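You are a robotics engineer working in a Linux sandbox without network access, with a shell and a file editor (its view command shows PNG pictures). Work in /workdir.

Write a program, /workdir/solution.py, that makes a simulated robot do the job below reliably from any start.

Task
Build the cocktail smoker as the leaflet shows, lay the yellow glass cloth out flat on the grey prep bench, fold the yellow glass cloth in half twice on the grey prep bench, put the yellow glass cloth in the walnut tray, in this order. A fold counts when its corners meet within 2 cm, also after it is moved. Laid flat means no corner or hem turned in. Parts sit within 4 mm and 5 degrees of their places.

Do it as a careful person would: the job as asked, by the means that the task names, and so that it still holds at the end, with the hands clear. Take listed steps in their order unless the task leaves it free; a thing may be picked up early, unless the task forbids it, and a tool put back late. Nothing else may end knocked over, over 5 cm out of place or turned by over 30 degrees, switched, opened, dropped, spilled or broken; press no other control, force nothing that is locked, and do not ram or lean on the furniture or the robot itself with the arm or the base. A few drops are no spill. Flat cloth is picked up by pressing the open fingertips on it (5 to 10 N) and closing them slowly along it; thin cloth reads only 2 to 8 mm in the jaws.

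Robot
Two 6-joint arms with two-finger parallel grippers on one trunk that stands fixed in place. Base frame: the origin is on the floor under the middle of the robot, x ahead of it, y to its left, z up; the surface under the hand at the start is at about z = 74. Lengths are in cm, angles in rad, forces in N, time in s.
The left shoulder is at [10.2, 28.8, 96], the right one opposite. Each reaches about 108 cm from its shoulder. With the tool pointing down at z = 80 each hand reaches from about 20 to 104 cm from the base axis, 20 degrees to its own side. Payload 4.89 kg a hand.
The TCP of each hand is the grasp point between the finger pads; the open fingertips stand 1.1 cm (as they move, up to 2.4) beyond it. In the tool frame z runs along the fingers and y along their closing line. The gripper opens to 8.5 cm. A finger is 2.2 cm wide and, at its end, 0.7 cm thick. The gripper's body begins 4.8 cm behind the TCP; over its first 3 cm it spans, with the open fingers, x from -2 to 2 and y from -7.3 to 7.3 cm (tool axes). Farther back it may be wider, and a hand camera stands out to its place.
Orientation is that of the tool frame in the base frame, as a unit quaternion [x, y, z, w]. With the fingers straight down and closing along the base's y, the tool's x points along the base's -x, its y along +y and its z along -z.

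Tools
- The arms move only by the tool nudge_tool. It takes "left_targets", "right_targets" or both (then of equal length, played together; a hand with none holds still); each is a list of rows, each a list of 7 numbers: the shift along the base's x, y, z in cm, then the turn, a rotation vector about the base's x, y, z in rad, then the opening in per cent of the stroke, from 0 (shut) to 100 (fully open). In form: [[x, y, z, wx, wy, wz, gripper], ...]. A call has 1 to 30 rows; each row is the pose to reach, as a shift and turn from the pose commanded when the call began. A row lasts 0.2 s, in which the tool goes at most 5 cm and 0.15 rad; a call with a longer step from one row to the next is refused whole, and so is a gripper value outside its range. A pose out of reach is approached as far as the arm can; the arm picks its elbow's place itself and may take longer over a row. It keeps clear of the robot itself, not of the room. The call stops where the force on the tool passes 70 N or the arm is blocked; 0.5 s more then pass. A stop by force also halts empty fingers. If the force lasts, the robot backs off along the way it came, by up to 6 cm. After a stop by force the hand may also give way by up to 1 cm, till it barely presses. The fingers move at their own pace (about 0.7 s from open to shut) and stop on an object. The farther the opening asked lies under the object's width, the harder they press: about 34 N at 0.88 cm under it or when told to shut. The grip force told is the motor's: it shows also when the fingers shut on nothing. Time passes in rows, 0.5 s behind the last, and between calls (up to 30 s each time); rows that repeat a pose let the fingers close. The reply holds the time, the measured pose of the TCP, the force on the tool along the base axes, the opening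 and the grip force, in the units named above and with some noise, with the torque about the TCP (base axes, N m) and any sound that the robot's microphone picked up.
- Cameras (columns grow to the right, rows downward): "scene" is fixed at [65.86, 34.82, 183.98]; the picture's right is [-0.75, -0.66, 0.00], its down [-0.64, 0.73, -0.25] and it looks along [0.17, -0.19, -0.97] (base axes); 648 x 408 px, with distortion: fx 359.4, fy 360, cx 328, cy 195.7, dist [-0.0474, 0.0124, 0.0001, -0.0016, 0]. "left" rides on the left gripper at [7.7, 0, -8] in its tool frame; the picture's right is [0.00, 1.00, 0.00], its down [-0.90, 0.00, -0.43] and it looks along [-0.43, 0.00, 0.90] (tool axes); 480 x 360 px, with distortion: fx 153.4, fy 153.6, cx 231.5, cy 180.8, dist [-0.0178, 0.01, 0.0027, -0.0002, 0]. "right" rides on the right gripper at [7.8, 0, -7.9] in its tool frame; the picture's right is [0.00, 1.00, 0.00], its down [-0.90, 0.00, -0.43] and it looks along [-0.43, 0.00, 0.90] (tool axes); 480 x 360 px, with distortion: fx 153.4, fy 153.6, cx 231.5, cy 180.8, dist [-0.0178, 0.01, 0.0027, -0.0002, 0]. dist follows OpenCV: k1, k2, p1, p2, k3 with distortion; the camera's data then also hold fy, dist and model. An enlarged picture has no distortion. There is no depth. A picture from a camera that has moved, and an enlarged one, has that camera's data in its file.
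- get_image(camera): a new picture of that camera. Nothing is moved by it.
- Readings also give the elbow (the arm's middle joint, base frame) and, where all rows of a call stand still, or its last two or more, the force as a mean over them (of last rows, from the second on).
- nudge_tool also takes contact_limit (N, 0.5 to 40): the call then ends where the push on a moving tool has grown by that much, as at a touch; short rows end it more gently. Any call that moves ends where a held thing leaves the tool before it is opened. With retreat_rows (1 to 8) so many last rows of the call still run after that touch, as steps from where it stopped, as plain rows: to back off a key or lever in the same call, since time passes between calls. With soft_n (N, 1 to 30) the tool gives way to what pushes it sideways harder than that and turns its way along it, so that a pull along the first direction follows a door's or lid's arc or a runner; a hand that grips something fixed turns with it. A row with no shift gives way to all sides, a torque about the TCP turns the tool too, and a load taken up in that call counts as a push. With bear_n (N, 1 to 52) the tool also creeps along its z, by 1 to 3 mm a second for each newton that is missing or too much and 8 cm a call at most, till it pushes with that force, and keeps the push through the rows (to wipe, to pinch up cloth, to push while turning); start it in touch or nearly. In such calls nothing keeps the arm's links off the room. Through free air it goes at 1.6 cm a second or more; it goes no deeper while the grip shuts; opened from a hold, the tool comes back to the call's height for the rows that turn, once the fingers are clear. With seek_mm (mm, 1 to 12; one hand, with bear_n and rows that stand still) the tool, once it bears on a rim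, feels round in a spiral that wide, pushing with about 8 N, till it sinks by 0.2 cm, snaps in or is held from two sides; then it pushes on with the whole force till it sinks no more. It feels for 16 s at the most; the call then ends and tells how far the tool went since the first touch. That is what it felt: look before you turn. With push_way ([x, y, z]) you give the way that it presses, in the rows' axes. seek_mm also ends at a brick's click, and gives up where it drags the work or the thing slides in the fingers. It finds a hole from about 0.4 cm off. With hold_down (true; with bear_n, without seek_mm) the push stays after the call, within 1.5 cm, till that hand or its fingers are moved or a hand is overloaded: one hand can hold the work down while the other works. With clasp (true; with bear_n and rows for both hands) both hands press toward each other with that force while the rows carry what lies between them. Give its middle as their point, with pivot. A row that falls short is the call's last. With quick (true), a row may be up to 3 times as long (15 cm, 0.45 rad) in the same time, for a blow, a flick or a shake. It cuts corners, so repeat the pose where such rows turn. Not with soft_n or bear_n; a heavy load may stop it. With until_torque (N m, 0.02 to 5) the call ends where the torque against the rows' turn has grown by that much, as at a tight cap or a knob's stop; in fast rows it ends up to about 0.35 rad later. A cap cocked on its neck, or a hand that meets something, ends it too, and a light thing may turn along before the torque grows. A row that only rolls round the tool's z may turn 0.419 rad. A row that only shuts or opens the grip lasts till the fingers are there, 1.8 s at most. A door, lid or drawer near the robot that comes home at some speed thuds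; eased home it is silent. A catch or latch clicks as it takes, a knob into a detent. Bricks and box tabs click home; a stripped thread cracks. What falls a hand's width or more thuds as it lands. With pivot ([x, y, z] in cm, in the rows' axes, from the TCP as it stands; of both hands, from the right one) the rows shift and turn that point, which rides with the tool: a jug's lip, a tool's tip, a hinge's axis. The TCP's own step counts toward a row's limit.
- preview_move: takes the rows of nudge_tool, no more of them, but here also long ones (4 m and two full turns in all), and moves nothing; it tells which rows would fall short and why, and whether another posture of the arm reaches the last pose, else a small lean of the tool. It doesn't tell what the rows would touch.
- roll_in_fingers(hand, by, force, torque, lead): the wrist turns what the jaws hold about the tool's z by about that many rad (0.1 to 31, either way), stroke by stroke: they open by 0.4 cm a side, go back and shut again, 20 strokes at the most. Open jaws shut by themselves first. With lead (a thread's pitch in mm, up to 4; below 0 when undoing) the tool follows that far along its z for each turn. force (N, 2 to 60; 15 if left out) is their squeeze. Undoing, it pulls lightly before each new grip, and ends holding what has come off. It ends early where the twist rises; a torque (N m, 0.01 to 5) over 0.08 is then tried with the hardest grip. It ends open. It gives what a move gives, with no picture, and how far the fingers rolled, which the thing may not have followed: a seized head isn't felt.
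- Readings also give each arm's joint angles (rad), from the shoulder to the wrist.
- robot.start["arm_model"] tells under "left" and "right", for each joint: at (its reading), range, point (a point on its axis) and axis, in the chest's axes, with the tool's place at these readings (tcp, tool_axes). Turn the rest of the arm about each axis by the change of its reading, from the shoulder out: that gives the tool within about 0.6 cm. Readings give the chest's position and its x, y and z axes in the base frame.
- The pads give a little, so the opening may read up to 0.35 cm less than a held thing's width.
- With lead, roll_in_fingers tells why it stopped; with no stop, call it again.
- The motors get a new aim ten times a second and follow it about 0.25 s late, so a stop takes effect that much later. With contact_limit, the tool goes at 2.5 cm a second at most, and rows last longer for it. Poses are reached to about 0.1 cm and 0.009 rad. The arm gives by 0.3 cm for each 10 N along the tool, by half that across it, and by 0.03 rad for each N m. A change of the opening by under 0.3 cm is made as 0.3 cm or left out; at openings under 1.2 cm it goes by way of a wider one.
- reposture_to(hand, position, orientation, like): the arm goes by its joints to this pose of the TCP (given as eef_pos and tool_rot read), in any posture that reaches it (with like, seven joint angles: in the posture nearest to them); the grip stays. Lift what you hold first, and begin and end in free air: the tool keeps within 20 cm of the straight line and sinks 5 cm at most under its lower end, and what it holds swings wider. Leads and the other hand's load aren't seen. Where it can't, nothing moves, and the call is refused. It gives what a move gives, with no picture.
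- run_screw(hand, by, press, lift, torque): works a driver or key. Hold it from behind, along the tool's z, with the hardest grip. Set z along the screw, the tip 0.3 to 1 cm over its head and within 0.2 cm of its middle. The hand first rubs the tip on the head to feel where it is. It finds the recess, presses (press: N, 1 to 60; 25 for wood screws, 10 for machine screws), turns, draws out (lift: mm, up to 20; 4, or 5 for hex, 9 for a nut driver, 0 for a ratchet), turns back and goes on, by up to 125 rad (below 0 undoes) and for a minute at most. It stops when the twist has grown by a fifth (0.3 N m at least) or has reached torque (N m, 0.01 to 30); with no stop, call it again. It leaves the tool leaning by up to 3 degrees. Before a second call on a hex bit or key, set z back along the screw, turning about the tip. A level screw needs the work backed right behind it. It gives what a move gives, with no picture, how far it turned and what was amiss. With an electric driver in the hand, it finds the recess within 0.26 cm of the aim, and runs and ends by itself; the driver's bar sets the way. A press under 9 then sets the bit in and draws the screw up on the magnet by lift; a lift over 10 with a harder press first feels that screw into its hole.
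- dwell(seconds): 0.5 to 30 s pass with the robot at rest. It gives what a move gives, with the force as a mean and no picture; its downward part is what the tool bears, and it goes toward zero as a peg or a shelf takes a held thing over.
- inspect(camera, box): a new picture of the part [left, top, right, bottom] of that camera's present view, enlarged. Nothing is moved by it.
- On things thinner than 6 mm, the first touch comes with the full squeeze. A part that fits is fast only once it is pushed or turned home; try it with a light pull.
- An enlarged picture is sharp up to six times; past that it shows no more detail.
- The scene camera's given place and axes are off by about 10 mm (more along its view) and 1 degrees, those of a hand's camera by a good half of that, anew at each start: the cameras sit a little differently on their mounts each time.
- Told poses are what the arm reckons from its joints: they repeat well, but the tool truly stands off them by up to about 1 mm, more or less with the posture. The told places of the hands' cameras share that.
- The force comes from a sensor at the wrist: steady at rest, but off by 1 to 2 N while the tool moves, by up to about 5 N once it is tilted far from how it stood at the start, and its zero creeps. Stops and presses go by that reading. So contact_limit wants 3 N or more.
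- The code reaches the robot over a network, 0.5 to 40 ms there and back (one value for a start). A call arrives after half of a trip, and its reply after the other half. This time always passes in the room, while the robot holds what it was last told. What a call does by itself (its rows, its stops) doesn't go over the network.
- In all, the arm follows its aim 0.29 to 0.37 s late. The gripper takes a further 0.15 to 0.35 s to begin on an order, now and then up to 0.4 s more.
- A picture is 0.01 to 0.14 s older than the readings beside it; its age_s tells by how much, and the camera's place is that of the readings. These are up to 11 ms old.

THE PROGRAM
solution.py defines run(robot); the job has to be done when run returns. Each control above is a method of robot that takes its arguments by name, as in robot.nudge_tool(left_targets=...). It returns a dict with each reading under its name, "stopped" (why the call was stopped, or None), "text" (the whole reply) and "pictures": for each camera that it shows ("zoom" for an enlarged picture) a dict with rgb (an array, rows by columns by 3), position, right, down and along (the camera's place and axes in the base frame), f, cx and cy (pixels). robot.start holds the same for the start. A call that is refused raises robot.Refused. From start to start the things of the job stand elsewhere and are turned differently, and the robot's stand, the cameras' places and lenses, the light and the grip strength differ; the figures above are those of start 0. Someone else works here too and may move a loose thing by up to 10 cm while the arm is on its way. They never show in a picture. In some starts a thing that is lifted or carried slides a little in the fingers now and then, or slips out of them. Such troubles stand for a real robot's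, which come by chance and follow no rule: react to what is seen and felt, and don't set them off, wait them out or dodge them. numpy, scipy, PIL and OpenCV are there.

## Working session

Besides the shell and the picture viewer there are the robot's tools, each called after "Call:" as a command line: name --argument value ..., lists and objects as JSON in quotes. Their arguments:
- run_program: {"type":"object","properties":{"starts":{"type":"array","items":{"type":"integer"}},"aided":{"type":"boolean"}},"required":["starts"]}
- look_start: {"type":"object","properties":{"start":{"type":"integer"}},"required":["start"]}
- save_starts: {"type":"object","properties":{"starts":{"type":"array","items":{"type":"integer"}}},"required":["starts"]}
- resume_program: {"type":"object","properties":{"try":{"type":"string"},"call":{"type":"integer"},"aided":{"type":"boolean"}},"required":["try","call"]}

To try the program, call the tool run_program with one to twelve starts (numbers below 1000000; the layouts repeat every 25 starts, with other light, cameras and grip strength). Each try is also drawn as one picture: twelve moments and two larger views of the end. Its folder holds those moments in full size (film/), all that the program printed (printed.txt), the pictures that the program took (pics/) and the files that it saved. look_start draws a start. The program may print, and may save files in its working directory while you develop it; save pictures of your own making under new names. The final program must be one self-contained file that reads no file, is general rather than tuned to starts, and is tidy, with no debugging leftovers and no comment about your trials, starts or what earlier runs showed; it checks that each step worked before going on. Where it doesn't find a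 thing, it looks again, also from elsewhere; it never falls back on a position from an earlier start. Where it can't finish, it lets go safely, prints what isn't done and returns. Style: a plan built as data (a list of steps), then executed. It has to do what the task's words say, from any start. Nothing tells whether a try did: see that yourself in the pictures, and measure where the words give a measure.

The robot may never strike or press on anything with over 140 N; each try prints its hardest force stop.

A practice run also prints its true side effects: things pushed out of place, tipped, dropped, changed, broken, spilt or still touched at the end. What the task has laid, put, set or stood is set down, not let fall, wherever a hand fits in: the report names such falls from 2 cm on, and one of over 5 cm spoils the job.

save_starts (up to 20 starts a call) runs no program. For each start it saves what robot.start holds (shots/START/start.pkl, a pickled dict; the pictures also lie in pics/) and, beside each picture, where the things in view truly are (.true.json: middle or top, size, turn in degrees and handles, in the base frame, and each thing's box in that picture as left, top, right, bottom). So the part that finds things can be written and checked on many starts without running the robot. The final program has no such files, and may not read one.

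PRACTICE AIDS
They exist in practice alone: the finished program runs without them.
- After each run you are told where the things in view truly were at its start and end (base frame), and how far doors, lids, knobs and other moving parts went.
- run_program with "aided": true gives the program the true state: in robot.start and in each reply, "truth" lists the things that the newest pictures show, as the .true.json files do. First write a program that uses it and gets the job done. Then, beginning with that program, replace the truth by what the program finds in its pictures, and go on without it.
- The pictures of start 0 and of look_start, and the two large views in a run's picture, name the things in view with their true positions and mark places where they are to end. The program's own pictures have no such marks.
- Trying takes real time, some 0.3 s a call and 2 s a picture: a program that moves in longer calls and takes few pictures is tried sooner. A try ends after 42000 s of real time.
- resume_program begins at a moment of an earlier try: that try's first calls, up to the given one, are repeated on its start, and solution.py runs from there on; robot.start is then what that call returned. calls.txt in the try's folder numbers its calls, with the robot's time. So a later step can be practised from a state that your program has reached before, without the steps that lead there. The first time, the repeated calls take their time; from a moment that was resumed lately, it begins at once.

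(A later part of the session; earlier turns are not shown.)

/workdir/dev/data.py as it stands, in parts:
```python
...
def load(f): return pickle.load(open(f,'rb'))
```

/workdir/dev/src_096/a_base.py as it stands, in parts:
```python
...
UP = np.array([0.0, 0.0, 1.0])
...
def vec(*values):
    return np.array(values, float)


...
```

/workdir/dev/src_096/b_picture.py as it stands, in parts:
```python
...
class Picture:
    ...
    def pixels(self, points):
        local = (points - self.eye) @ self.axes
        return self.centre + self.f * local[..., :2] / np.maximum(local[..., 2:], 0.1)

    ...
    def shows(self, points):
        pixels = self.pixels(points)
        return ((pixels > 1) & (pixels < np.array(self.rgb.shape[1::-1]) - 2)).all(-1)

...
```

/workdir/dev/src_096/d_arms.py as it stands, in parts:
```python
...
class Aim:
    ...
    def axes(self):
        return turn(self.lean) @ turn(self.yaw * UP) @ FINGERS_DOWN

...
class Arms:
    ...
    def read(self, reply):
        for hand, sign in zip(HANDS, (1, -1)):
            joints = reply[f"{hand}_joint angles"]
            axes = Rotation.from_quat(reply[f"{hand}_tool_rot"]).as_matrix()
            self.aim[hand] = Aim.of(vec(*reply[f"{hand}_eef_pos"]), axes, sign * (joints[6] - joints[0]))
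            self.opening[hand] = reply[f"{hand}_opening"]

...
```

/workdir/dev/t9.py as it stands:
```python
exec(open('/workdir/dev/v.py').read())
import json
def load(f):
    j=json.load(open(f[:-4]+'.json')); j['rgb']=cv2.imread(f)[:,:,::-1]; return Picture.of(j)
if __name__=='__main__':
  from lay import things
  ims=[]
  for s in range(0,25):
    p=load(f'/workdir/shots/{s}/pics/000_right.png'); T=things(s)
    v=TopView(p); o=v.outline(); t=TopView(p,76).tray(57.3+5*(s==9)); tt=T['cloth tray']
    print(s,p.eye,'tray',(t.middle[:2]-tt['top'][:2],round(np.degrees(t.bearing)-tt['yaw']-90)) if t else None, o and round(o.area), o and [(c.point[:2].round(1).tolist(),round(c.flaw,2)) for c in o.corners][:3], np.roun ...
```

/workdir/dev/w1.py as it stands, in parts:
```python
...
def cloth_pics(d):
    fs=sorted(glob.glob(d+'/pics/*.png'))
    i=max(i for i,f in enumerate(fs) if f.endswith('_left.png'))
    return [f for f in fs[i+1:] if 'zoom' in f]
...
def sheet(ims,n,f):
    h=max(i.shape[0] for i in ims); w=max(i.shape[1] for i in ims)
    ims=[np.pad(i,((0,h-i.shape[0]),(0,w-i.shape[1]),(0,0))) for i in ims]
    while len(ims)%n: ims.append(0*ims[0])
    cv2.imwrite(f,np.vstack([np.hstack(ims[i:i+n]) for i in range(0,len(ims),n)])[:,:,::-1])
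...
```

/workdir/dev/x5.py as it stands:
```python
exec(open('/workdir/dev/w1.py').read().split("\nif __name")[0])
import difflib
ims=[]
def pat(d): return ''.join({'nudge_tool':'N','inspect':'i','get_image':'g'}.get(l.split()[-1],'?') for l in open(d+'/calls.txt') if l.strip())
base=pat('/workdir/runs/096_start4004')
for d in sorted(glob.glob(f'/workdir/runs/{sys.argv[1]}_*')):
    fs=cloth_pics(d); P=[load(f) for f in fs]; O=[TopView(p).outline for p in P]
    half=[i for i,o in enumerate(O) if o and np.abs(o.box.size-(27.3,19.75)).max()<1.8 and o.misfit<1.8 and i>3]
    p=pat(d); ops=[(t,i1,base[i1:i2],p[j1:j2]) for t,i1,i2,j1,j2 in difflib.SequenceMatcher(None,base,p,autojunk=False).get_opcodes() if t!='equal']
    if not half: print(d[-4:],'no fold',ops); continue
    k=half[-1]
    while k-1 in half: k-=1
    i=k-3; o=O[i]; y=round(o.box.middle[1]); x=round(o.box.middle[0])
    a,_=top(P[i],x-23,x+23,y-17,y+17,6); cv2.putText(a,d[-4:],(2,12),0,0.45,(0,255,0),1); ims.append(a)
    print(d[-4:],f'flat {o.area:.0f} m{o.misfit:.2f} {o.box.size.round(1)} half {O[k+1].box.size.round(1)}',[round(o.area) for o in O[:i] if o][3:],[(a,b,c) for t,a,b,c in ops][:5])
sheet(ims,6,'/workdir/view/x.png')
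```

Call:
run_program --starts '[4001,4003,4005,4007,4009,4011,4013,4015,4017,4019,4021,4022]'

```text
start 4001: the program ran to its end; ended at 774 s after 339 calls; force stops 0; side effects: none; picture: runs/098_start4001/film.png
truly, at the start (base frame, cm): serving slate middle [66.4, 44.3, 75.1], turned 167.0 degrees; small rocks glass middle [85.7, 58.8, 77.8], turned 95.0 degrees; oak smoker top middle [90.9, 35.4, 77.0], turned -159.0 degrees; steel burner cup middle [80.4, 49.0, 76.2], turned -144.0 degrees; dark smoker lid middle [80.7, 42.1, 75.9], turned 68.0 degrees; yellow glass cloth middle [81.9, 8.7, 76.0], its own corners [[84.1, 0.0, 74.1], [72.7, 7.8, 74.4], [70.1, 4.4, 74.4], [95.0, 12.1, 74.1]], 34% lying open; grey prep bench top [96.8, 12.3, 74.0], turned -90.0 degrees; cloth tray top [76.2, -19.1, 74.6], turned -80.0 degrees; walnut tray middle [76.2, -19.1, 75.3], turned -80.0 degrees
truly, at the end (base frame, cm): serving slate middle [66.4, 44.3, 75.1], turned 167.0 degrees; small rocks glass middle [66.3, 44.3, 79.2], turned 95.0 degrees; oak smoker top middle [66.3, 44.3, 84.2], turned -160.0 degrees; dark smoker lid middle [66.3, 44.3, 87.3], turned 53.0 degrees; yellow glass cloth middle [75.1, -19.3, 74.9], its own corners [[67.4, -27.0, 75.6], [67.9, -27.7, 75.3], [67.5, -27.5, 75.3], [67.4, -27.7, 74.7]], 27% lying open; grey prep bench top [96.8, 12.3, 74.0], turned -90.0 degrees; cloth tray top [76.2, -19.1, 74.6], turned -80.0 degrees; small white bowl middle [65.3, -52.2, 75.4], turned 180.0 degrees; walnut tray middle [76.2, -19.1, 75.3], turned -80.0 degrees; smoker board middle [86.8, 44.8, 74.4], turned -90.0 degrees; cedar block middle [78.3, -59.2, 78.9], turned -90.0 degrees
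The job is done.

start 4003: the program ran to its end; ended at 766 s after 338 calls; force stops 0; side effects: none; picture: runs/098_start4003/film.png
truly, at the start (base frame, cm): serving slate middle [65.5, 27.2, 75.1], turned -97.0 degrees; small rocks glass middle [96.6, 39.5, 78.4], turned 5.0 degrees; oak smoker top middle [95.0, 26.7, 77.0], turned -162.0 degrees; steel burner cup middle [81.0, 44.5, 75.4], turned -129.0 degrees; dark smoker lid middle [82.3, 33.9, 75.9], turned -13.0 degrees; yellow glass cloth middle [81.9, -1.3, 76.0], its own corners [[84.1, -10.0, 74.1], [72.7, -2.2, 74.4], [70.1, -5.6, 74.4], [95.0, 2.1, 74.1]], 34% lying open; grey prep bench top [96.8, 2.3, 74.0], turned -90.0 degrees; cloth tray top [77.9, -37.2, 74.6], turned -88.0 degrees; walnut tray middle [77.9, -37.2, 75.3], turned -88.0 degrees; smoker board middle [87.0, 32.9, 74.4], turned -83.0 degrees
truly, at the end (base frame, cm): serving slate middle [65.5, 27.2, 75.1], turned -97.0 degrees; small rocks glass middle [65.7, 27.2, 79.2], turned 7.0 degrees; oak smoker top middle [65.7, 27.3, 84.2], turned -164.0 degrees; dark smoker lid middle [65.6, 27.3, 87.3], turned -12.0 degrees; yellow glass cloth middle [77.1, -36.4, 75.0], its own corners [[68.6, -43.3, 75.3], [69.1, -44.2, 75.1], [68.5, -43.8, 75.1], [68.3, -44.1, 74.7]], 27% lying open; grey prep bench top [96.8, 2.3, 74.0], turned -90.0 degrees; cloth tray top [77.9, -37.2, 74.6], turned -88.0 degrees; walnut tray middle [77.9, -37.2, 75.3], turned -88.0 degrees; small white bowl middle [65.3, -62.2, 75.4], turned 180.0 degrees; smoker board middle [87.0, 32.9, 74.4], turned -83.0 degrees
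The job is done.

start 4005: the program ran to its end; ended at 751 s after 321 calls; force stops 0; side effects: none; picture: runs/098_start4005/film.png
truly, at the start (base frame, cm): serving slate middle [66.8, 45.9, 75.1], turned -16.0 degrees; small rocks glass middle [88.9, 48.5, 78.7], turned -53.0 degrees; oak smoker top middle [95.8, 37.4, 76.7], turned -62.0 degrees; steel burner cup middle [79.6, 45.6, 76.2], turned -107.0 degrees; dark smoker lid middle [85.6, 35.7, 75.9], turned 155.0 degrees; yellow glass cloth middle [81.9, 8.7, 76.0], its own corners [[84.1, 0.0, 74.1], [72.7, 7.8, 74.4], [70.1, 4.4, 74.4], [95.0, 12.1, 74.1]], 34% lying open; grey prep bench top [96.8, 12.3, 74.0], turned -90.0 degrees; cloth tray top [74.5, -30.6, 74.6], turned -93.0 degrees; smoker board middle [86.0, 43.8, 74.4], turned -93.0 degrees
truly, at the end (base frame, cm): serving slate middle [66.8, 45.9, 75.1], turned -16.0 degrees; small rocks glass middle [66.8, 45.9, 79.2], turned -53.0 degrees; oak smoker top middle [66.8, 45.9, 84.2], turned -61.0 degrees; dark smoker lid middle [66.8, 46.0, 87.3], turned 155.0 degrees; yellow glass cloth middle [73.7, -30.1, 75.0], its own corners [[64.1, -36.1, 75.3], [64.3, -36.5, 75.2], [64.3, -36.5, 75.1], [64.3, -36.6, 74.7]], 26% lying open; grey prep bench top [96.8, 12.3, 74.0], turned -90.0 degrees; cloth tray top [74.5, -30.6, 74.6], turned -93.0 degrees; small white bowl middle [65.3, -52.2, 75.4], turned 180.0 degrees; walnut tray middle [74.5, -30.6, 75.3], turned -93.0 degrees; smoker board middle [86.0, 43.8, 74.4], turned -93.0 degrees; cedar block middle [78.3, -59.2, 78.9], turned -90.0 degrees
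The job is done.

start 4007: the program ran to its end; ended at 754 s after 321 calls; force stops 0; side effects: none; picture: runs/098_start4007/film.png
truly, at the start (base frame, cm): serving slate middle [66.4, 44.5, 75.1], turned 89.0 degrees; small rocks glass middle [89.0, 63.5, 77.8], turned -42.0 degrees; oak smoker top middle [96.2, 39.5, 77.0], turned 148.0 degrees; steel burner cup middle [84.3, 52.6, 76.2], turned 171.0 degrees; dark smoker lid middle [80.2, 40.8, 75.9], turned 170.0 degrees; yellow glass cloth middle [81.9, 13.7, 76.0], its own corners [[84.1, 5.0, 74.1], [72.7, 12.8, 74.4], [70.1, 9.4, 74.4], [95.0, 17.1, 74.1]], 34% lying open; grey prep bench top [96.8, 17.3, 74.0], turned -90.0 degrees; cloth tray top [75.3, -16.5, 74.6], turned -96.0 degrees; walnut tray middle [75.3, -16.5, 75.3], turned -96.0 degrees
truly, at the end (base frame, cm): serving slate middle [66.4, 44.5, 75.1], turned 89.0 degrees; small rocks glass middle [66.5, 44.6, 79.2], turned -42.0 degrees; oak smoker top middle [66.5, 44.6, 84.2], turned 148.0 degrees; dark smoker lid middle [66.5, 44.7, 87.3], turned 155.0 degrees; yellow glass cloth middle [75.5, -16.7, 74.9], its own corners [[65.7, -22.2, 75.2], [65.7, -23.1, 75.2], [66.1, -23.0, 75.0], [66.5, -23.2, 74.7]], 26% lying open; grey prep bench top [96.8, 17.3, 74.0], turned -90.0 degrees; cloth tray top [75.3, -16.5, 74.6], turned -96.0 degrees; small white bowl middle [65.3, -47.2, 75.4], turned 180.0 degrees; cedar block middle [78.3, -54.2, 78.9], turned -90.0 degrees; walnut tray middle [75.3, -16.5, 75.3], turned -96.0 degrees; smoker board middle [88.5, 47.4, 74.4], turned -99.0 degrees
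The job is done.

start 4009: the program ran to its end; ended at 758 s after 321 calls; force stops 0; side effects: none; picture: runs/098_start4009/film.png
truly, at the start (base frame, cm): serving slate middle [71.9, 42.8, 75.1], turned -59.0 degrees; small rocks glass middle [94.8, 63.0, 77.8], turned -27.0 degrees; oak smoker top middle [96.0, 38.7, 76.6], turned 148.0 degrees; steel burner cup middle [86.5, 59.1, 76.2], turned 89.0 degrees; dark smoker lid middle [85.5, 39.4, 75.7], turned -90.0 degrees; yellow glass cloth middle [86.9, 13.7, 76.0], its own corners [[89.1, 5.0, 74.1], [77.7, 12.8, 74.4], [75.1, 9.4, 74.4], [100.0, 17.1, 74.1]], 34% lying open; grey prep bench top [101.8, 17.3, 74.0], turned -90.0 degrees; cloth tray top [80.0, -20.4, 74.6], turned -89.0 degrees; walnut tray middle [80.0, -20.4, 75.3], turned -89.0 degrees
truly, at the end (base frame, cm): serving slate middle [71.9, 42.8, 75.1], turned -59.0 degrees; small rocks glass middle [71.9, 42.8, 79.2], turned -27.0 degrees; oak smoker top middle [71.9, 42.8, 84.2], turned -154.0 degrees; dark smoker lid middle [72.1, 42.7, 87.3], turned -165.0 degrees; yellow glass cloth middle [79.0, -19.8, 75.0], its own corners [[69.9, -26.1, 75.4], [70.3, -26.6, 75.1], [69.8, -26.4, 75.1], [69.7, -26.6, 74.7]], 27% lying open; grey prep bench top [101.8, 17.3, 74.0], turned -90.0 degrees; cloth tray top [80.0, -20.4, 74.6], turned -89.0 degrees; small white bowl middle [70.3, -47.2, 75.4], turned 180.0 degrees; walnut tray middle [80.0, -20.4, 75.3], turned -89.0 degrees; cedar block middle [83.3, -54.2, 78.9], turned -90.0 degrees; smoker board middle [91.8, 49.8, 74.4], turned -90.0 degrees
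The job is done.

start 4011: the program ran to its end; ended at 776 s after 334 calls; force stops 0; side effects: none; picture: runs/098_start4011/film.png
truly, at the start (base frame, cm): serving slate middle [66.9, 54.8, 75.1], turned -33.0 degrees; small rocks glass middle [93.5, 63.1, 78.7], turned 91.0 degrees; oak smoker top middle [94.2, 48.8, 77.0], turned -177.0 degrees; steel burner cup middle [82.8, 59.9, 76.2], turned -169.0 degrees; dark smoker lid middle [81.2, 48.6, 75.9], turned 0.0 degrees; yellow glass cloth middle [82.0, 18.7, 76.0], its own corners [[84.1, 10.0, 74.1], [72.7, 17.8, 74.4], [70.1, 14.4, 74.4], [95.0, 22.1, 74.1]], 34% lying open; grey prep bench top [96.8, 22.3, 74.0], turned -90.0 degrees; cloth tray top [77.1, -17.6, 74.6], turned -88.0 degrees; smoker board middle [86.3, 55.9, 74.4], turned -93.0 degrees; walnut tray middle [77.1, -17.6, 75.3], turned -88.0 degrees
truly, at the end (base frame, cm): serving slate middle [66.9, 54.8, 75.1], turned -33.0 degrees; small rocks glass middle [66.9, 54.8, 79.2], turned 92.0 degrees; yellow glass cloth middle [75.8, -17.1, 74.9], its own corners [[67.5, -24.7, 75.2], [67.7, -25.1, 75.2], [67.8, -25.2, 75.0], [68.3, -25.3, 74.7]], 26% lying open; grey prep bench top [96.8, 22.3, 74.0], turned -90.0 degrees; cloth tray top [77.1, -17.6, 74.6], turned -88.0 degrees; small white bowl middle [65.3, -42.2, 75.4], turned 180.0 degrees; cedar block middle [78.3, -49.2, 78.9], turned -90.0 degrees; smoker board middle [86.3, 55.9, 74.4], turned -93.0 degrees; walnut tray middle [77.1, -17.6, 75.3], turned -88.0 degrees
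The job is done.

start 4013: the program ran to its end; ended at 744 s after 321 calls; force stops 0; side effects: none; picture: runs/098_start4013/film.png
truly, at the start (base frame, cm): serving slate middle [68.5, 44.1, 75.1], turned 103.0 degrees; small rocks glass middle [91.9, 58.7, 78.7], turned 71.0 degrees; oak smoker top middle [93.6, 41.3, 77.0], turned -69.0 degrees; steel burner cup middle [84.0, 52.8, 76.2], turned -170.0 degrees; dark smoker lid middle [83.6, 46.7, 75.9], turned -170.0 degrees; yellow glass cloth middle [81.9, 13.7, 76.0], its own corners [[84.1, 5.0, 74.1], [72.7, 12.8, 74.4], [70.1, 9.4, 74.4], [95.0, 17.1, 74.1]], 34% lying open; grey prep bench top [96.8, 17.3, 74.0], turned -90.0 degrees; cloth tray top [77.3, -23.7, 74.6], turned -81.0 degrees; walnut tray middle [77.3, -23.7, 75.3], turned -81.0 degrees
truly, at the end (base frame, cm): serving slate middle [68.5, 44.1, 75.1], turned 103.0 degrees; small rocks glass middle [68.4, 44.1, 79.2], turned 71.0 degrees; oak smoker top middle [68.4, 44.1, 84.2], turned -70.0 degrees; dark smoker lid middle [68.4, 44.1, 87.3], turned -170.0 degrees; yellow glass cloth middle [76.1, -23.8, 75.0], its own corners [[68.6, -32.1, 75.6], [68.8, -32.4, 75.2], [68.7, -32.5, 74.9], [68.7, -32.5, 74.7]], 27% lying open; grey prep bench top [96.8, 17.3, 74.0], turned -90.0 degrees; cloth tray top [77.3, -23.7, 74.6], turned -81.0 degrees; small white bowl middle [65.3, -47.2, 75.4], turned 180.0 degrees; cedar block middle [78.3, -54.2, 78.9], turned -90.0 degrees; walnut tray middle [77.3, -23.7, 75.3], turned -81.0 degrees; smoker board middle [89.7, 49.3, 74.4], turned -80.0 degrees
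The job is done.

start 4015: the program ran to its end; ended at 798 s after 339 calls; force stops 0; side effects: none; picture: runs/098_start4015/film.png
truly, at the start (base frame, cm): serving slate middle [67.3, 31.6, 75.1], turned -65.0 degrees; small rocks glass middle [93.8, 53.9, 77.8], turned -91.0 degrees; oak smoker top middle [93.0, 30.3, 77.0], turned -47.0 degrees; steel burner cup middle [82.4, 48.2, 76.2], turned 99.0 degrees; dark smoker lid middle [82.8, 38.9, 75.9], turned -118.0 degrees; yellow glass cloth middle [81.9, 3.7, 76.0], its own corners [[84.1, -5.0, 74.1], [72.7, 2.8, 74.4], [70.1, -0.6, 74.4], [95.0, 7.1, 74.1]], 34% lying open; grey prep bench top [96.8, 7.3, 74.0], turned -90.0 degrees; cloth tray top [76.8, -29.6, 74.6], turned -92.0 degrees; walnut tray middle [76.8, -29.6, 75.3], turned -92.0 degrees; smoker board middle [88.3, 39.5, 74.4], turned -93.0 degrees
truly, at the end (base frame, cm): serving slate middle [67.3, 31.6, 75.1], turned -65.0 degrees; small rocks glass middle [67.3, 31.7, 79.2], turned -91.0 degrees; oak smoker top middle [67.3, 31.7, 84.2], turned -47.0 degrees; dark smoker lid middle [67.4, 31.8, 87.3], turned -118.0 degrees; yellow glass cloth middle [76.5, -28.9, 75.0], its own corners [[67.2, -35.1, 75.6], [67.7, -35.9, 75.4], [67.7, -35.9, 75.2], [67.7, -36.2, 74.7]], 26% lying open; grey prep bench top [96.8, 7.3, 74.0], turned -90.0 degrees; cloth tray top [76.8, -29.6, 74.6], turned -92.0 degrees; walnut tray middle [76.8, -29.6, 75.3], turned -92.0 degrees; small white bowl middle [65.3, -57.2, 75.4], turned 180.0 degrees; smoker board middle [88.3, 39.5, 74.4], turned -93.0 degrees; cedar block middle [78.3, -64.2, 78.9], turned -90.0 degrees
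The job is done.

start 4017: the program ran to its end; ended at 761 s after 321 calls; force stops 0; side effects: none; picture: runs/098_start4017/film.png
truly, at the start (base frame, cm): serving slate middle [65.4, 36.7, 75.1], turned -10.0 degrees; small rocks glass middle [88.7, 44.4, 78.7], turned 138.0 degrees; oak smoker top middle [92.3, 27.2, 77.0], turned -26.0 degrees; steel burner cup middle [84.0, 28.7, 76.2], turned 91.0 degrees; dark smoker lid middle [77.2, 28.2, 75.7], turned -27.0 degrees; yellow glass cloth middle [81.9, -1.3, 76.0], its own corners [[84.1, -10.0, 74.1], [72.7, -2.2, 74.4], [70.1, -5.6, 74.4], [95.0, 2.1, 74.1]], 34% lying open; grey prep bench top [96.8, 2.3, 74.0], turned -90.0 degrees; cloth tray top [76.7, -36.9, 74.6], turned -103.0 degrees; walnut tray middle [76.7, -36.9, 75.3], turned -103.0 degrees; smoker board middle [86.8, 35.6, 74.4], turned -90.0 degrees
truly, at the end (base frame, cm): serving slate middle [65.4, 36.7, 75.1], turned -10.0 degrees; small rocks glass middle [65.3, 36.6, 79.2], turned 138.0 degrees; oak smoker top middle [65.3, 36.6, 84.2], turned -26.0 degrees; dark smoker lid middle [65.3, 36.6, 87.3], turned -26.0 degrees; yellow glass cloth middle [76.0, -35.6, 75.0], its own corners [[65.6, -39.6, 75.7], [65.8, -40.3, 75.3], [65.7, -40.3, 75.1], [65.3, -40.0, 74.7]], 27% lying open; grey prep bench top [96.8, 2.3, 74.0], turned -90.0 degrees; cloth tray top [76.7, -36.9, 74.6], turned -103.0 degrees; walnut tray middle [76.7, -36.9, 75.3], turned -103.0 degrees; small white bowl middle [65.3, -62.2, 75.4], turned 180.0 degrees; smoker board middle [86.8, 35.6, 74.4], turned -90.0 degrees
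The job is done.

start 4019: the program ran to its end; ended at 739 s after 321 calls; force stops 0; side effects: none; picture: runs/098_start4019/film.png
truly, at the start (base frame, cm): serving slate middle [66.2, 24.9, 75.1], turned -59.0 degrees; small rocks glass middle [95.0, 42.2, 78.6], turned 177.0 degrees; oak smoker top middle [90.9, 28.7, 77.0], turned -71.0 degrees; steel burner cup middle [83.5, 42.4, 76.2], turned -28.0 degrees; dark smoker lid middle [79.8, 26.6, 75.9], turned -90.0 degrees; yellow glass cloth middle [81.9, -1.3, 76.0], its own corners [[84.1, -10.0, 74.1], [72.7, -2.2, 74.4], [70.1, -5.6, 74.4], [95.0, 2.1, 74.1]], 34% lying open; grey prep bench top [96.8, 2.3, 74.0], turned -90.0 degrees; cloth tray top [75.6, -33.1, 74.6], turned -97.0 degrees; walnut tray middle [75.6, -33.1, 75.3], turned -97.0 degrees; smoker board middle [86.1, 35.0, 74.4], turned -91.0 degrees
truly, at the end (base frame, cm): serving slate middle [66.2, 24.9, 75.1], turned -59.0 degrees; small rocks glass middle [66.2, 24.9, 79.2], turned 177.0 degrees; oak smoker top middle [66.1, 24.9, 84.2], turned -72.0 degrees; dark smoker lid middle [66.2, 24.9, 87.3], turned -75.0 degrees; yellow glass cloth middle [75.3, -33.2, 74.9], its own corners [[65.7, -38.9, 75.4], [65.7, -39.2, 75.3], [65.6, -39.2, 75.1], [65.5, -39.2, 74.7]], 27% lying open; grey prep bench top [96.8, 2.3, 74.0], turned -90.0 degrees; cloth tray top [75.6, -33.1, 74.6], turned -97.0 degrees; walnut tray middle [75.6, -33.1, 75.3], turned -97.0 degrees; small white bowl middle [65.3, -62.2, 75.4], turned 180.0 degrees; smoker board middle [86.1, 35.0, 74.4], turned -91.0 degrees
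The job is done.

start 4021: the program ran to its end; ended at 829 s after 372 calls; force stops 0; side effects: none; picture: runs/098_start4021/film.png
truly, at the start (base frame, cm): serving slate middle [66.9, 30.9, 75.1], turned 134.0 degrees; small rocks glass middle [94.8, 44.9, 78.6], turned 131.0 degrees; oak smoker top middle [91.4, 31.2, 77.0], turned -179.0 degrees; steel burner cup middle [82.1, 34.8, 76.2], turned 106.0 degrees; dark smoker lid middle [80.2, 26.4, 75.9], turned -23.0 degrees; yellow glass cloth middle [81.9, -1.3, 76.0], its own corners [[84.1, -10.0, 74.1], [72.7, -2.2, 74.4], [70.1, -5.6, 74.4], [95.0, 2.1, 74.1]], 34% lying open; grey prep bench top [96.8, 2.3, 74.0], turned -90.0 degrees; cloth tray top [79.3, -32.8, 74.6], turned -91.0 degrees; walnut tray middle [79.3, -32.8, 75.3], turned -91.0 degrees; smoker board middle [87.1, 35.9, 74.4], turned -89.0 degrees
truly, at the end (base frame, cm): serving slate middle [66.9, 30.9, 75.1], turned 134.0 degrees; small rocks glass middle [66.9, 30.9, 79.2], turned 129.0 degrees; oak smoker top middle [66.9, 30.9, 84.2], turned -174.0 degrees; dark smoker lid middle [66.9, 30.9, 87.3], turned -24.0 degrees; yellow glass cloth middle [79.6, -32.6, 75.0], its own corners [[70.6, -39.2, 75.4], [71.1, -39.6, 75.3], [70.9, -39.7, 75.2], [70.2, -39.7, 74.8]], 27% lying open; grey prep bench top [96.8, 2.3, 74.0], turned -90.0 degrees; cloth tray top [79.3, -32.8, 74.6], turned -91.0 degrees; walnut tray middle [79.3, -32.8, 75.3], turned -91.0 degrees; small white bowl middle [65.3, -62.2, 75.4], turned 180.0 degrees; smoker board middle [87.1, 35.9, 74.4], turned -89.0 degrees
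The job is done.

start 4022: the program ran to its end; ended at 796 s after 339 calls; force stops 0; side effects: none; picture: runs/098_start4022/film.png
truly, at the start (base frame, cm): serving slate middle [65.7, 30.8, 75.1], turned 14.0 degrees; small rocks glass middle [91.0, 47.7, 77.8], turned -98.0 degrees; oak smoker top middle [95.2, 26.5, 77.0], turned 170.0 degrees; steel burner cup middle [86.5, 28.6, 76.2], turned 143.0 degrees; dark smoker lid middle [79.5, 25.9, 75.9], turned 78.0 degrees; yellow glass cloth middle [81.9, -1.3, 76.0], its own corners [[84.1, -10.0, 74.1], [72.7, -2.2, 74.4], [70.1, -5.6, 74.4], [95.0, 2.1, 74.1]], 34% lying open; grey prep bench top [96.8, 2.3, 74.0], turned -90.0 degrees; cloth tray top [77.7, -29.1, 74.6], turned -91.0 degrees; smoker board middle [85.8, 33.0, 74.4], turned -81.0 degrees; walnut tray middle [77.7, -29.1, 75.3], turned -91.0 degrees
truly, at the end (base frame, cm): serving slate middle [65.7, 30.8, 75.1], turned 14.0 degrees; small rocks glass middle [65.7, 30.8, 79.2], turned -98.0 degrees; oak smoker top middle [65.7, 30.8, 84.2], turned 167.0 degrees; dark smoker lid middle [65.7, 30.9, 87.3], turned 78.0 degrees; yellow glass cloth middle [76.8, -29.3, 75.0], its own corners [[68.1, -36.2, 75.5], [68.3, -36.6, 75.3], [68.6, -37.0, 75.2], [68.6, -37.0, 74.7]], 27% lying open; grey prep bench top [96.8, 2.3, 74.0], turned -90.0 degrees; cloth tray top [77.7, -29.1, 74.6], turned -91.0 degrees; walnut tray middle [77.7, -29.1, 75.3], turned -91.0 degrees; small white bowl middle [65.3, -62.2, 75.4], turned 180.0 degrees; smoker board middle [85.8, 33.0, 74.4], turned -81.0 degrees
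The job is done.
```

```bash
cd /workdir && python3 dev/x5.py 098 | cut -c1-300; cat > dev/x6.py <<'E'
exec(open('/workdir/dev/w1.py').read().split("\nif __name")[0])
d='/workdir/runs/098_start4011'; print(sorted(glob.glob(d+'/film/*'))[-5:])
ims=[]; q=vec(66.9,54.8,82)
for f in sorted(glob.glob(d+'/pics/*.png'))[::-1]:
    p=load(f)
    if p.shows(q) and p.shows(q+6*UP) and len(ims)<4:
        c=p.pixels(q); r=max(12,int(13*p.f/((q-p.eye)@p.axes[:,2])))
        im=cv2.resize(cv2.getRectSubPix(np.ascontiguousarray(p.rgb),(2*r,2*r),tuple(map(float,c))),(300,300),interpolation=cv2.INTER_CUBIC)
        cv2.putText(im,f.split('/')[-1],(2,14),0,0.5,(0,255,0),1); ims.append(im)
sheet(ims,4,'/workdir/view/y.png')
E
python3 dev/x6.py
```

```text
4001 flat 561 m0.33 [28.2 19.8] half [27.7 19.9] [1071, 1108, 1094, 1105, 1090, 508] [(285, '', 'NiNNNNNNNNiNNNNNNN')]
4003 flat 1076 m0.73 [39.4 27.4] half [27.9 19.6] [1020, 1047, 1022, 1075, 1043] [(89, 'i', ''), (155, '', 'NNNNNNNNiNNNNNNNNi')]
4005 flat 1088 m0.44 [39.6 27.5] half [27.9 19.7] [1053, 1089, 1067] []
4007 flat 1082 m0.59 [39.6 27.4] half [28.1 19.7] [1063, 1084, 1073] []
4009 flat 1105 m0.76 [39.9 27.8] half [28.3 19.8] [1069, 1105, 1096] []
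4011 flat 1045 m0.59 [38.8 26.9] half [27.4 19.3] [1014, 1050, 1025] [(53, '', 'NiNiNNiNiNNNN')]
4013 flat 1167 m0.66 [41.  28.5] half [28.9 20.4] [1118, 1165, 1152] []
4015 flat 1081 m0.57 [39.6 27.3] half [28.2 19.6] [1032, 1040, 1046, 1077, 1070] [(181, '', 'iNNNNNNNNiNNNNNNNN')]
4017 flat 1026 m0.41 [38.4 26.7] half [27. 19.] [963, 1025, 1008] []
4019 flat 1065 m0.71 [39.1 27.3] half [27.6 19.4] [1020, 1061, 1034] []
4021 flat 1065 m0.45 [39.2 27.2] half [27.6 19.4] [1004, 1026, 1016, 1062, 1048] [(29, '', 'NiNiNNiNiNNNNNiNiNiiiiiigNiiiiiig'), (155, '', 'NNNNNNNNiNNNNNNNNi')]
4022 flat 1097 m0.62 [39.9 27.5] half [28.  19.9] [1043, 1059, 1067, 1097, 1094] [(181, '', 'iNNNNNNNNiNNNNNNNN')]
['/workdir/runs/098_start4011/film/07_312s.png', '/workdir/runs/098_start4011/film/08_397s.png', '/workdir/runs/098_start4011/film/09_525s.png', '/workdir/runs/098_start4011/film/10_654s.png', '/workdir/runs/098_start4011/film/11_776s.png']
```

View /workdir/view/x.png

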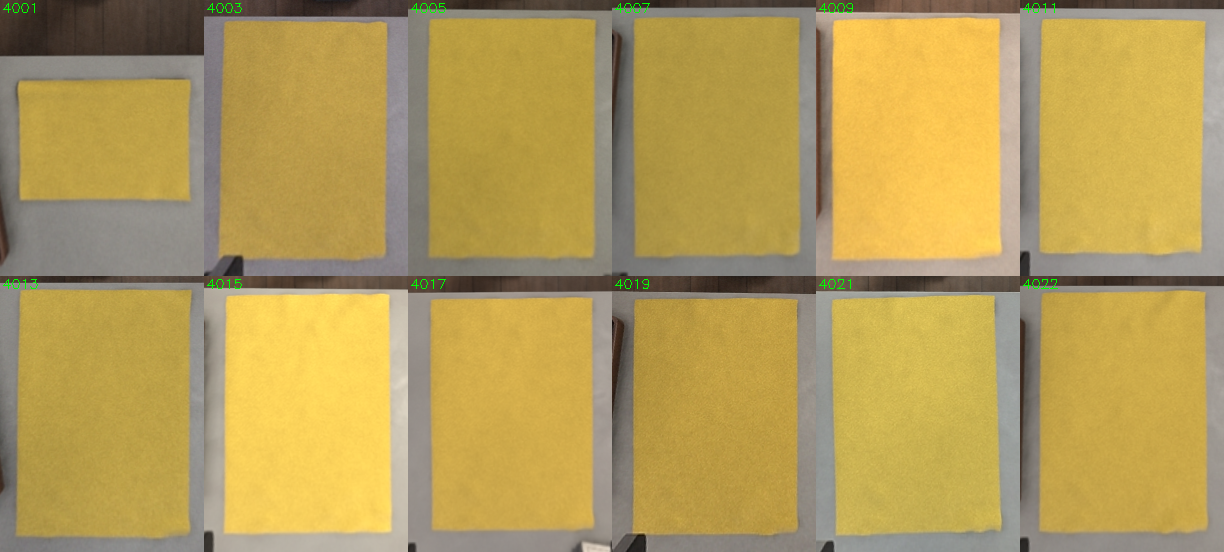

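View /workdir/view/y.png

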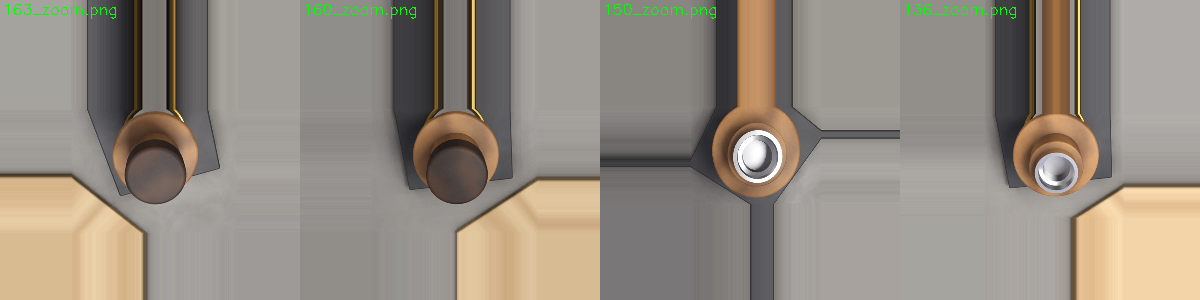

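View /workdir/runs/098_start4011/film.png

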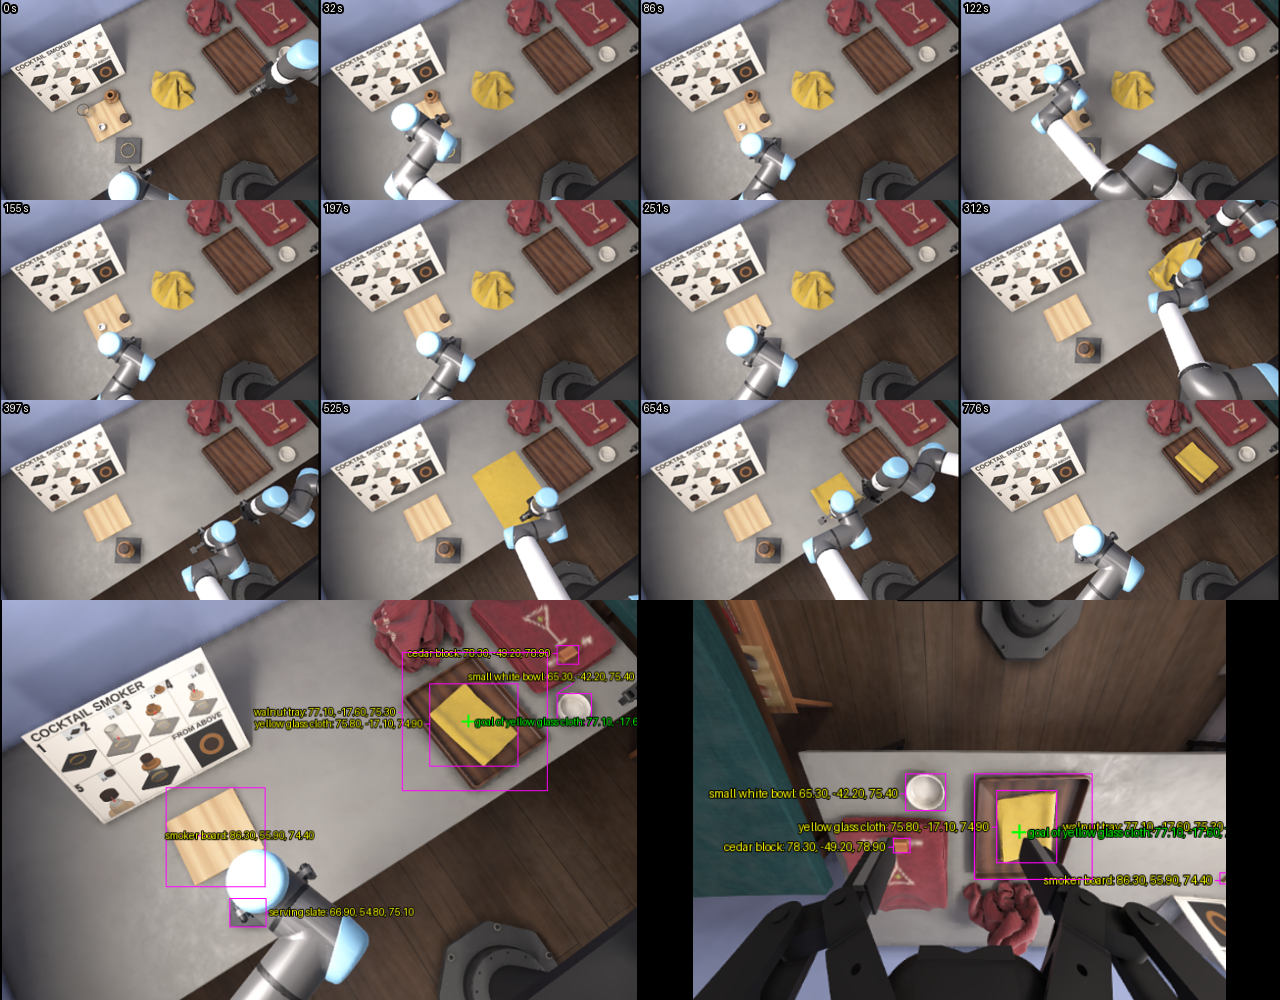

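```bash
cd /workdir && cmp solution.py dev/solution_096.py && echo same && wc -l solution.py && ls && ls -d */*098* *098* 2>/dev/null | head -20
```

```text
same
1707 solution.py
__pycache__
dev
pics
runs
shots
solution.py
src
start0
view
runs/098_start4001
runs/098_start4003
runs/098_start4005
runs/098_start4007
runs/098_start4009
runs/098_start4011
runs/098_start4013
runs/098_start4015
runs/098_start4017
runs/098_start4019
runs/098_start4021
runs/098_start4022
```

```bash
cd /workdir && find . -type d -path '*4001*' | head; ls dev src
```

```text
./runs/098_start4001
./runs/098_start4001/film
./runs/098_start4001/pics
dev:
b.sh
caps.py
cl.py
data.py
dbg.py
dbg2.py
e1.py
e10.py
e11.py
e12.py
e13.py
e2.py
e3.py
e4.py
e5.py
e6.py
e7.py
e8.py
e9.py
errs.pkl
f2.pkl
f_view_slide.txt
far.pkl
final.sh
g_cloth_052.txt
g_cloth_midline.txt
g_cloth_old.txt
g_cloth_slide.txt
ik.py
lay.py
lib.py
mk.sh
mont.py
mount_11.pkl
mount_12.pkl
mount_13.pkl
mount_14.pkl
mount_15.pkl
mount_16.pkl
mount_17.pkl
mount_18.pkl
mount_19.pkl
mount_3.pkl
mount_7.pkl
mount_9.pkl
par.json
parA.json
pv.sh
r1.py
r10.py
r11.py
r12.py
r13.py
r14.py
r15.py
r16.py
r17.py
r18.py
r19.py
r2.py
r20.py
r21.py
r22.py
r23.py
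r24.py
r25.py
r26.py
r27.py
r28.py
r29.py
r3.py
r4.py
r5.py
r6.py
r7.py
r8.py
r9.py
s1.py
s2.py
solution_091.py
solution_096.py
src_075
src_085
src_086
src_087
src_090
src_094
src_096
state_0.pkl
state_1.pkl
state_10.pkl
state_1001.pkl
state_1002.pkl
state_1003.pkl
state_1004.pkl
state_1005.pkl
state_1010.pkl
state_1014.pkl
state_1016.pkl
state_1020.pkl
state_109.pkl
state_11.pkl
state_12.pkl
state_13.pkl
state_14.pkl
state_15.pkl
state_16.pkl
state_17.pkl
state_18.pkl
state_19.pkl
state_2.pkl
state_20.pkl
state_2010.pkl
state_2011.pkl
state_2012.pkl
state_2013.pkl
state_2015.pkl
state_2017.pkl
state_2018.pkl
state_2019.pkl
state_2022.pkl
state_2023.pkl
state_2024.pkl
state_21.pkl
state_2100.pkl
state_2103.pkl
state_2106.pkl
state_2107.pkl
state_2109.pkl
state_2111.pkl
state_2112.pkl
state_2115.pkl
state_2117.pkl
state_2121.pkl
state_2122.pkl
state_2124.pkl
state_22.pkl
state_2201.pkl
state_2202.pkl
state_2204.pkl
state_2205.pkl
state_2208.pkl
state_2210.pkl
state_2213.pkl
state_2214.pkl
state_2216.pkl
state_2218.pkl
state_2220.pkl
state_2223.pkl
state_23.pkl
state_2301.pkl
state_2302.pkl
state_2304.pkl
state_2305.pkl
state_2308.pkl
state_2310.pkl
state_2313.pkl
state_2316.pkl
state_2317.pkl
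state_2319.pkl
state_2320.pkl
state_2324.pkl
state_24.pkl
state_2401.pkl
state_2402.pkl
state_2403.pkl
state_2404.pkl
state_2405.pkl
state_2406.pkl
state_2407.pkl
state_2408.pkl
state_2409.pkl
state_2410.pkl
state_2411.pkl
state_2412.pkl
state_2416.pkl
state_2417.pkl
state_2419.pkl
state_2424.pkl
state_3.pkl
state_4.pkl
state_5.pkl
state_6.pkl
state_7.pkl
state_8.pkl
state_9.pkl
strip.py
sum.sh
t1.py
t10.py
t11.py
t12.py
t13.py
t14.py
t15.py
t16.py
t17.py
t18.py
t2.py
t3.py
t30.py
t31.py
t32.py
t33.py
t34.py
t35.py
t4.py
t5.py
t6.py
t7.py
t8.py
t9.py
tk.py
tv.py
tz.py
u0.py
u1.py
u10.py
u11.py
u12.py
u13.py
u14.py
u2.py
u3.py
u4.py
u5.py
u6.py
u7.py
u8.py
u9.py
v.py
w1.py
w2.py
w3.py
x1.py
x2.py
x3.py
x4.py
x5.py
x6.py

src:
a_base.py
b_picture.py
c_parts.py
d_arms.py
e_smoker.py
f_view.py
g_cloth.py
h_plan.py
```

```bash
cd /workdir && ls runs/098_start4001 runs/098_start4001/film && ls runs/098_start4001/pics | grep png | tr '\n' ' ' && echo && cat runs/098_start4001/printed.txt
```

```text
runs/098_start4001:
calls.txt
film
film.png
pics
printed.txt
solution.py

runs/098_start4001/film:
00_0s.png
01_32s.png
02_91s.png
03_121s.png
04_152s.png
05_192s.png
06_260s.png
07_324s.png
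08_403s.png
09_501s.png
10_655s.png
11_774s.png
000_left.png 000_right.png 000_scene.png 001_left.png 002_right.png 006_zoom.png 007_zoom.png 008_zoom.png 009_zoom.png 010_zoom.png 011_zoom.png 012_left.png 014_zoom.png 015_zoom.png 016_zoom.png 017_zoom.png 018_zoom.png 019_zoom.png 020_left.png 023_zoom.png 025_zoom.png 028_zoom.png 030_zoom.png 033_zoom.png 036_zoom.png 038_zoom.png 042_zoom.png 044_zoom.png 049_zoom.png 061_zoom.png 063_zoom.png 066_zoom.png 068_zoom.png 072_zoom.png 074_zoom.png 079_zoom.png 090_zoom.png 093_zoom.png 095_zoom.png 098_zoom.png 101_zoom.png 104_zoom.png 108_zoom.png 119_zoom.png 121_zoom.png 123_zoom.png 126_zoom.png 129_zoom.png 131_zoom.png 136_zoom.png 146_zoom.png 148_zoom.png 152_zoom.png 153_zoom.png 154_zoom.png 155_zoom.png 156_zoom.png 157_zoom.png 158_zoom.png 159_left.png 162_zoom.png 173_zoom.png 193_zoom.png 203_zoom.png 227_zoom.png 237_zoom.png 261_zoom.png 270_zoom.png 280_zoom.png 289_zoom.png 299_zoom.png 310_zoom.png 319_zoom.png 329_zoom.png 339_zoom.png 347_zoom.png 354_zoom.png 356_zoom.png 366_zoom.png 375_right.png 383_zoom.png 
The job is done.
```

```bash
cd /workdir && cat src/h_plan.py && grep -n -i -E "open\(|pickle|json|truth|imwrite|debug|TODO" solution.py
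```

```text
# ---------------------------------------------------------------- the plan

@dataclass(frozen=True)
class Step:
    """A step of the job. Where the cloth gets rumpled in it, the job goes on from the step named by back_to."""
    name: str
    action: Callable
    arguments: tuple = ()
    back_to: str = ""


def make_plan(smoker, cloth):
    flat = "lay the cloth out flat"
    glass, top, cup, lid = FITTINGS
    return [
        Step("take the right hand out of the way", cloth.park, (RIGHT,)),
        Step("find the smoker's parts", smoker.survey),
        Step("stand the glass in the slate's ring", smoker.add, (glass,)),
        Step("set the oak top on the glass", smoker.add, (top,)),
        Step("put the burner cup in the oak top", smoker.add, (cup,)),
        Step("put the lid on the burner cup", smoker.add, (lid,)),
        Step("find room for the cloth", cloth.choose_place),
        Step(flat, cloth.lay_flat),
        Step("fold the cloth in half", cloth.fold, (FIRST_FOLD,), back_to=flat),
        Step("fold the cloth in half again", cloth.fold, (SECOND_FOLD,), back_to=flat),
        Step("put the cloth in the tray", cloth.put_away, back_to=flat),
    ]


def run(robot):
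    arms = Arms(robot)
    smoker = Smoker(arms)
    cloth = Cloth(arms, smoker)
    plan = make_plan(smoker, cloth)
    names = [step.name for step in plan]
    done, fresh_starts = 0, 3
    while done < len(plan):
        step = plan[done]
        try:
            step.action(*step.arguments)
            done += 1
        except (Trouble, robot.Refused) as trouble:
            print(f"Couldn't {step.name}: {trouble}.")
            can_go_back = isinstance(trouble, (Rumpled, OutOfReach)) and step.back_to and fresh_starts
            if not (free_hands(robot, smoker, cloth) and can_go_back):
                print("Not done:", "; ".join(names[done:]))
                return
            done, fresh_starts = names.index(step.back_to), fresh_starts - 1
    free_hands(robot, smoker, cloth)
    print("The job is done.")


def free_hands(robot, smoker, cloth):
    """Sets down what is held and takes both hands clear; tells whether that worked."""
    try:
        smoker.put_back()
        cloth.put_down()
        return True
    except (Trouble, robot.Refused) as trouble:
        print(f"Couldn't clear the hands: {trouble}.")
        return False
```

```bash
cd /workdir && python3 -c "
from PIL import Image, ImageDraw
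ns=[203,227,237,261,270,280,289,299,310,329,356,383]
W=400;H=330
im=Image.new('RGB',(4*W,3*H))
for i,n in enumerate(ns):
    p=Image.open(f'runs/098_start4001/pics/{n}_zoom.png').convert('RGB'); p.thumbnail((W,H))
    ImageDraw.Draw(p).text((4,4),str(n),fill=(255,0,0))
    im.paste(p,((i%4)*W,(i//4)*H))
im.save('view/m4001.png')
"
```

```text
(no output)
```

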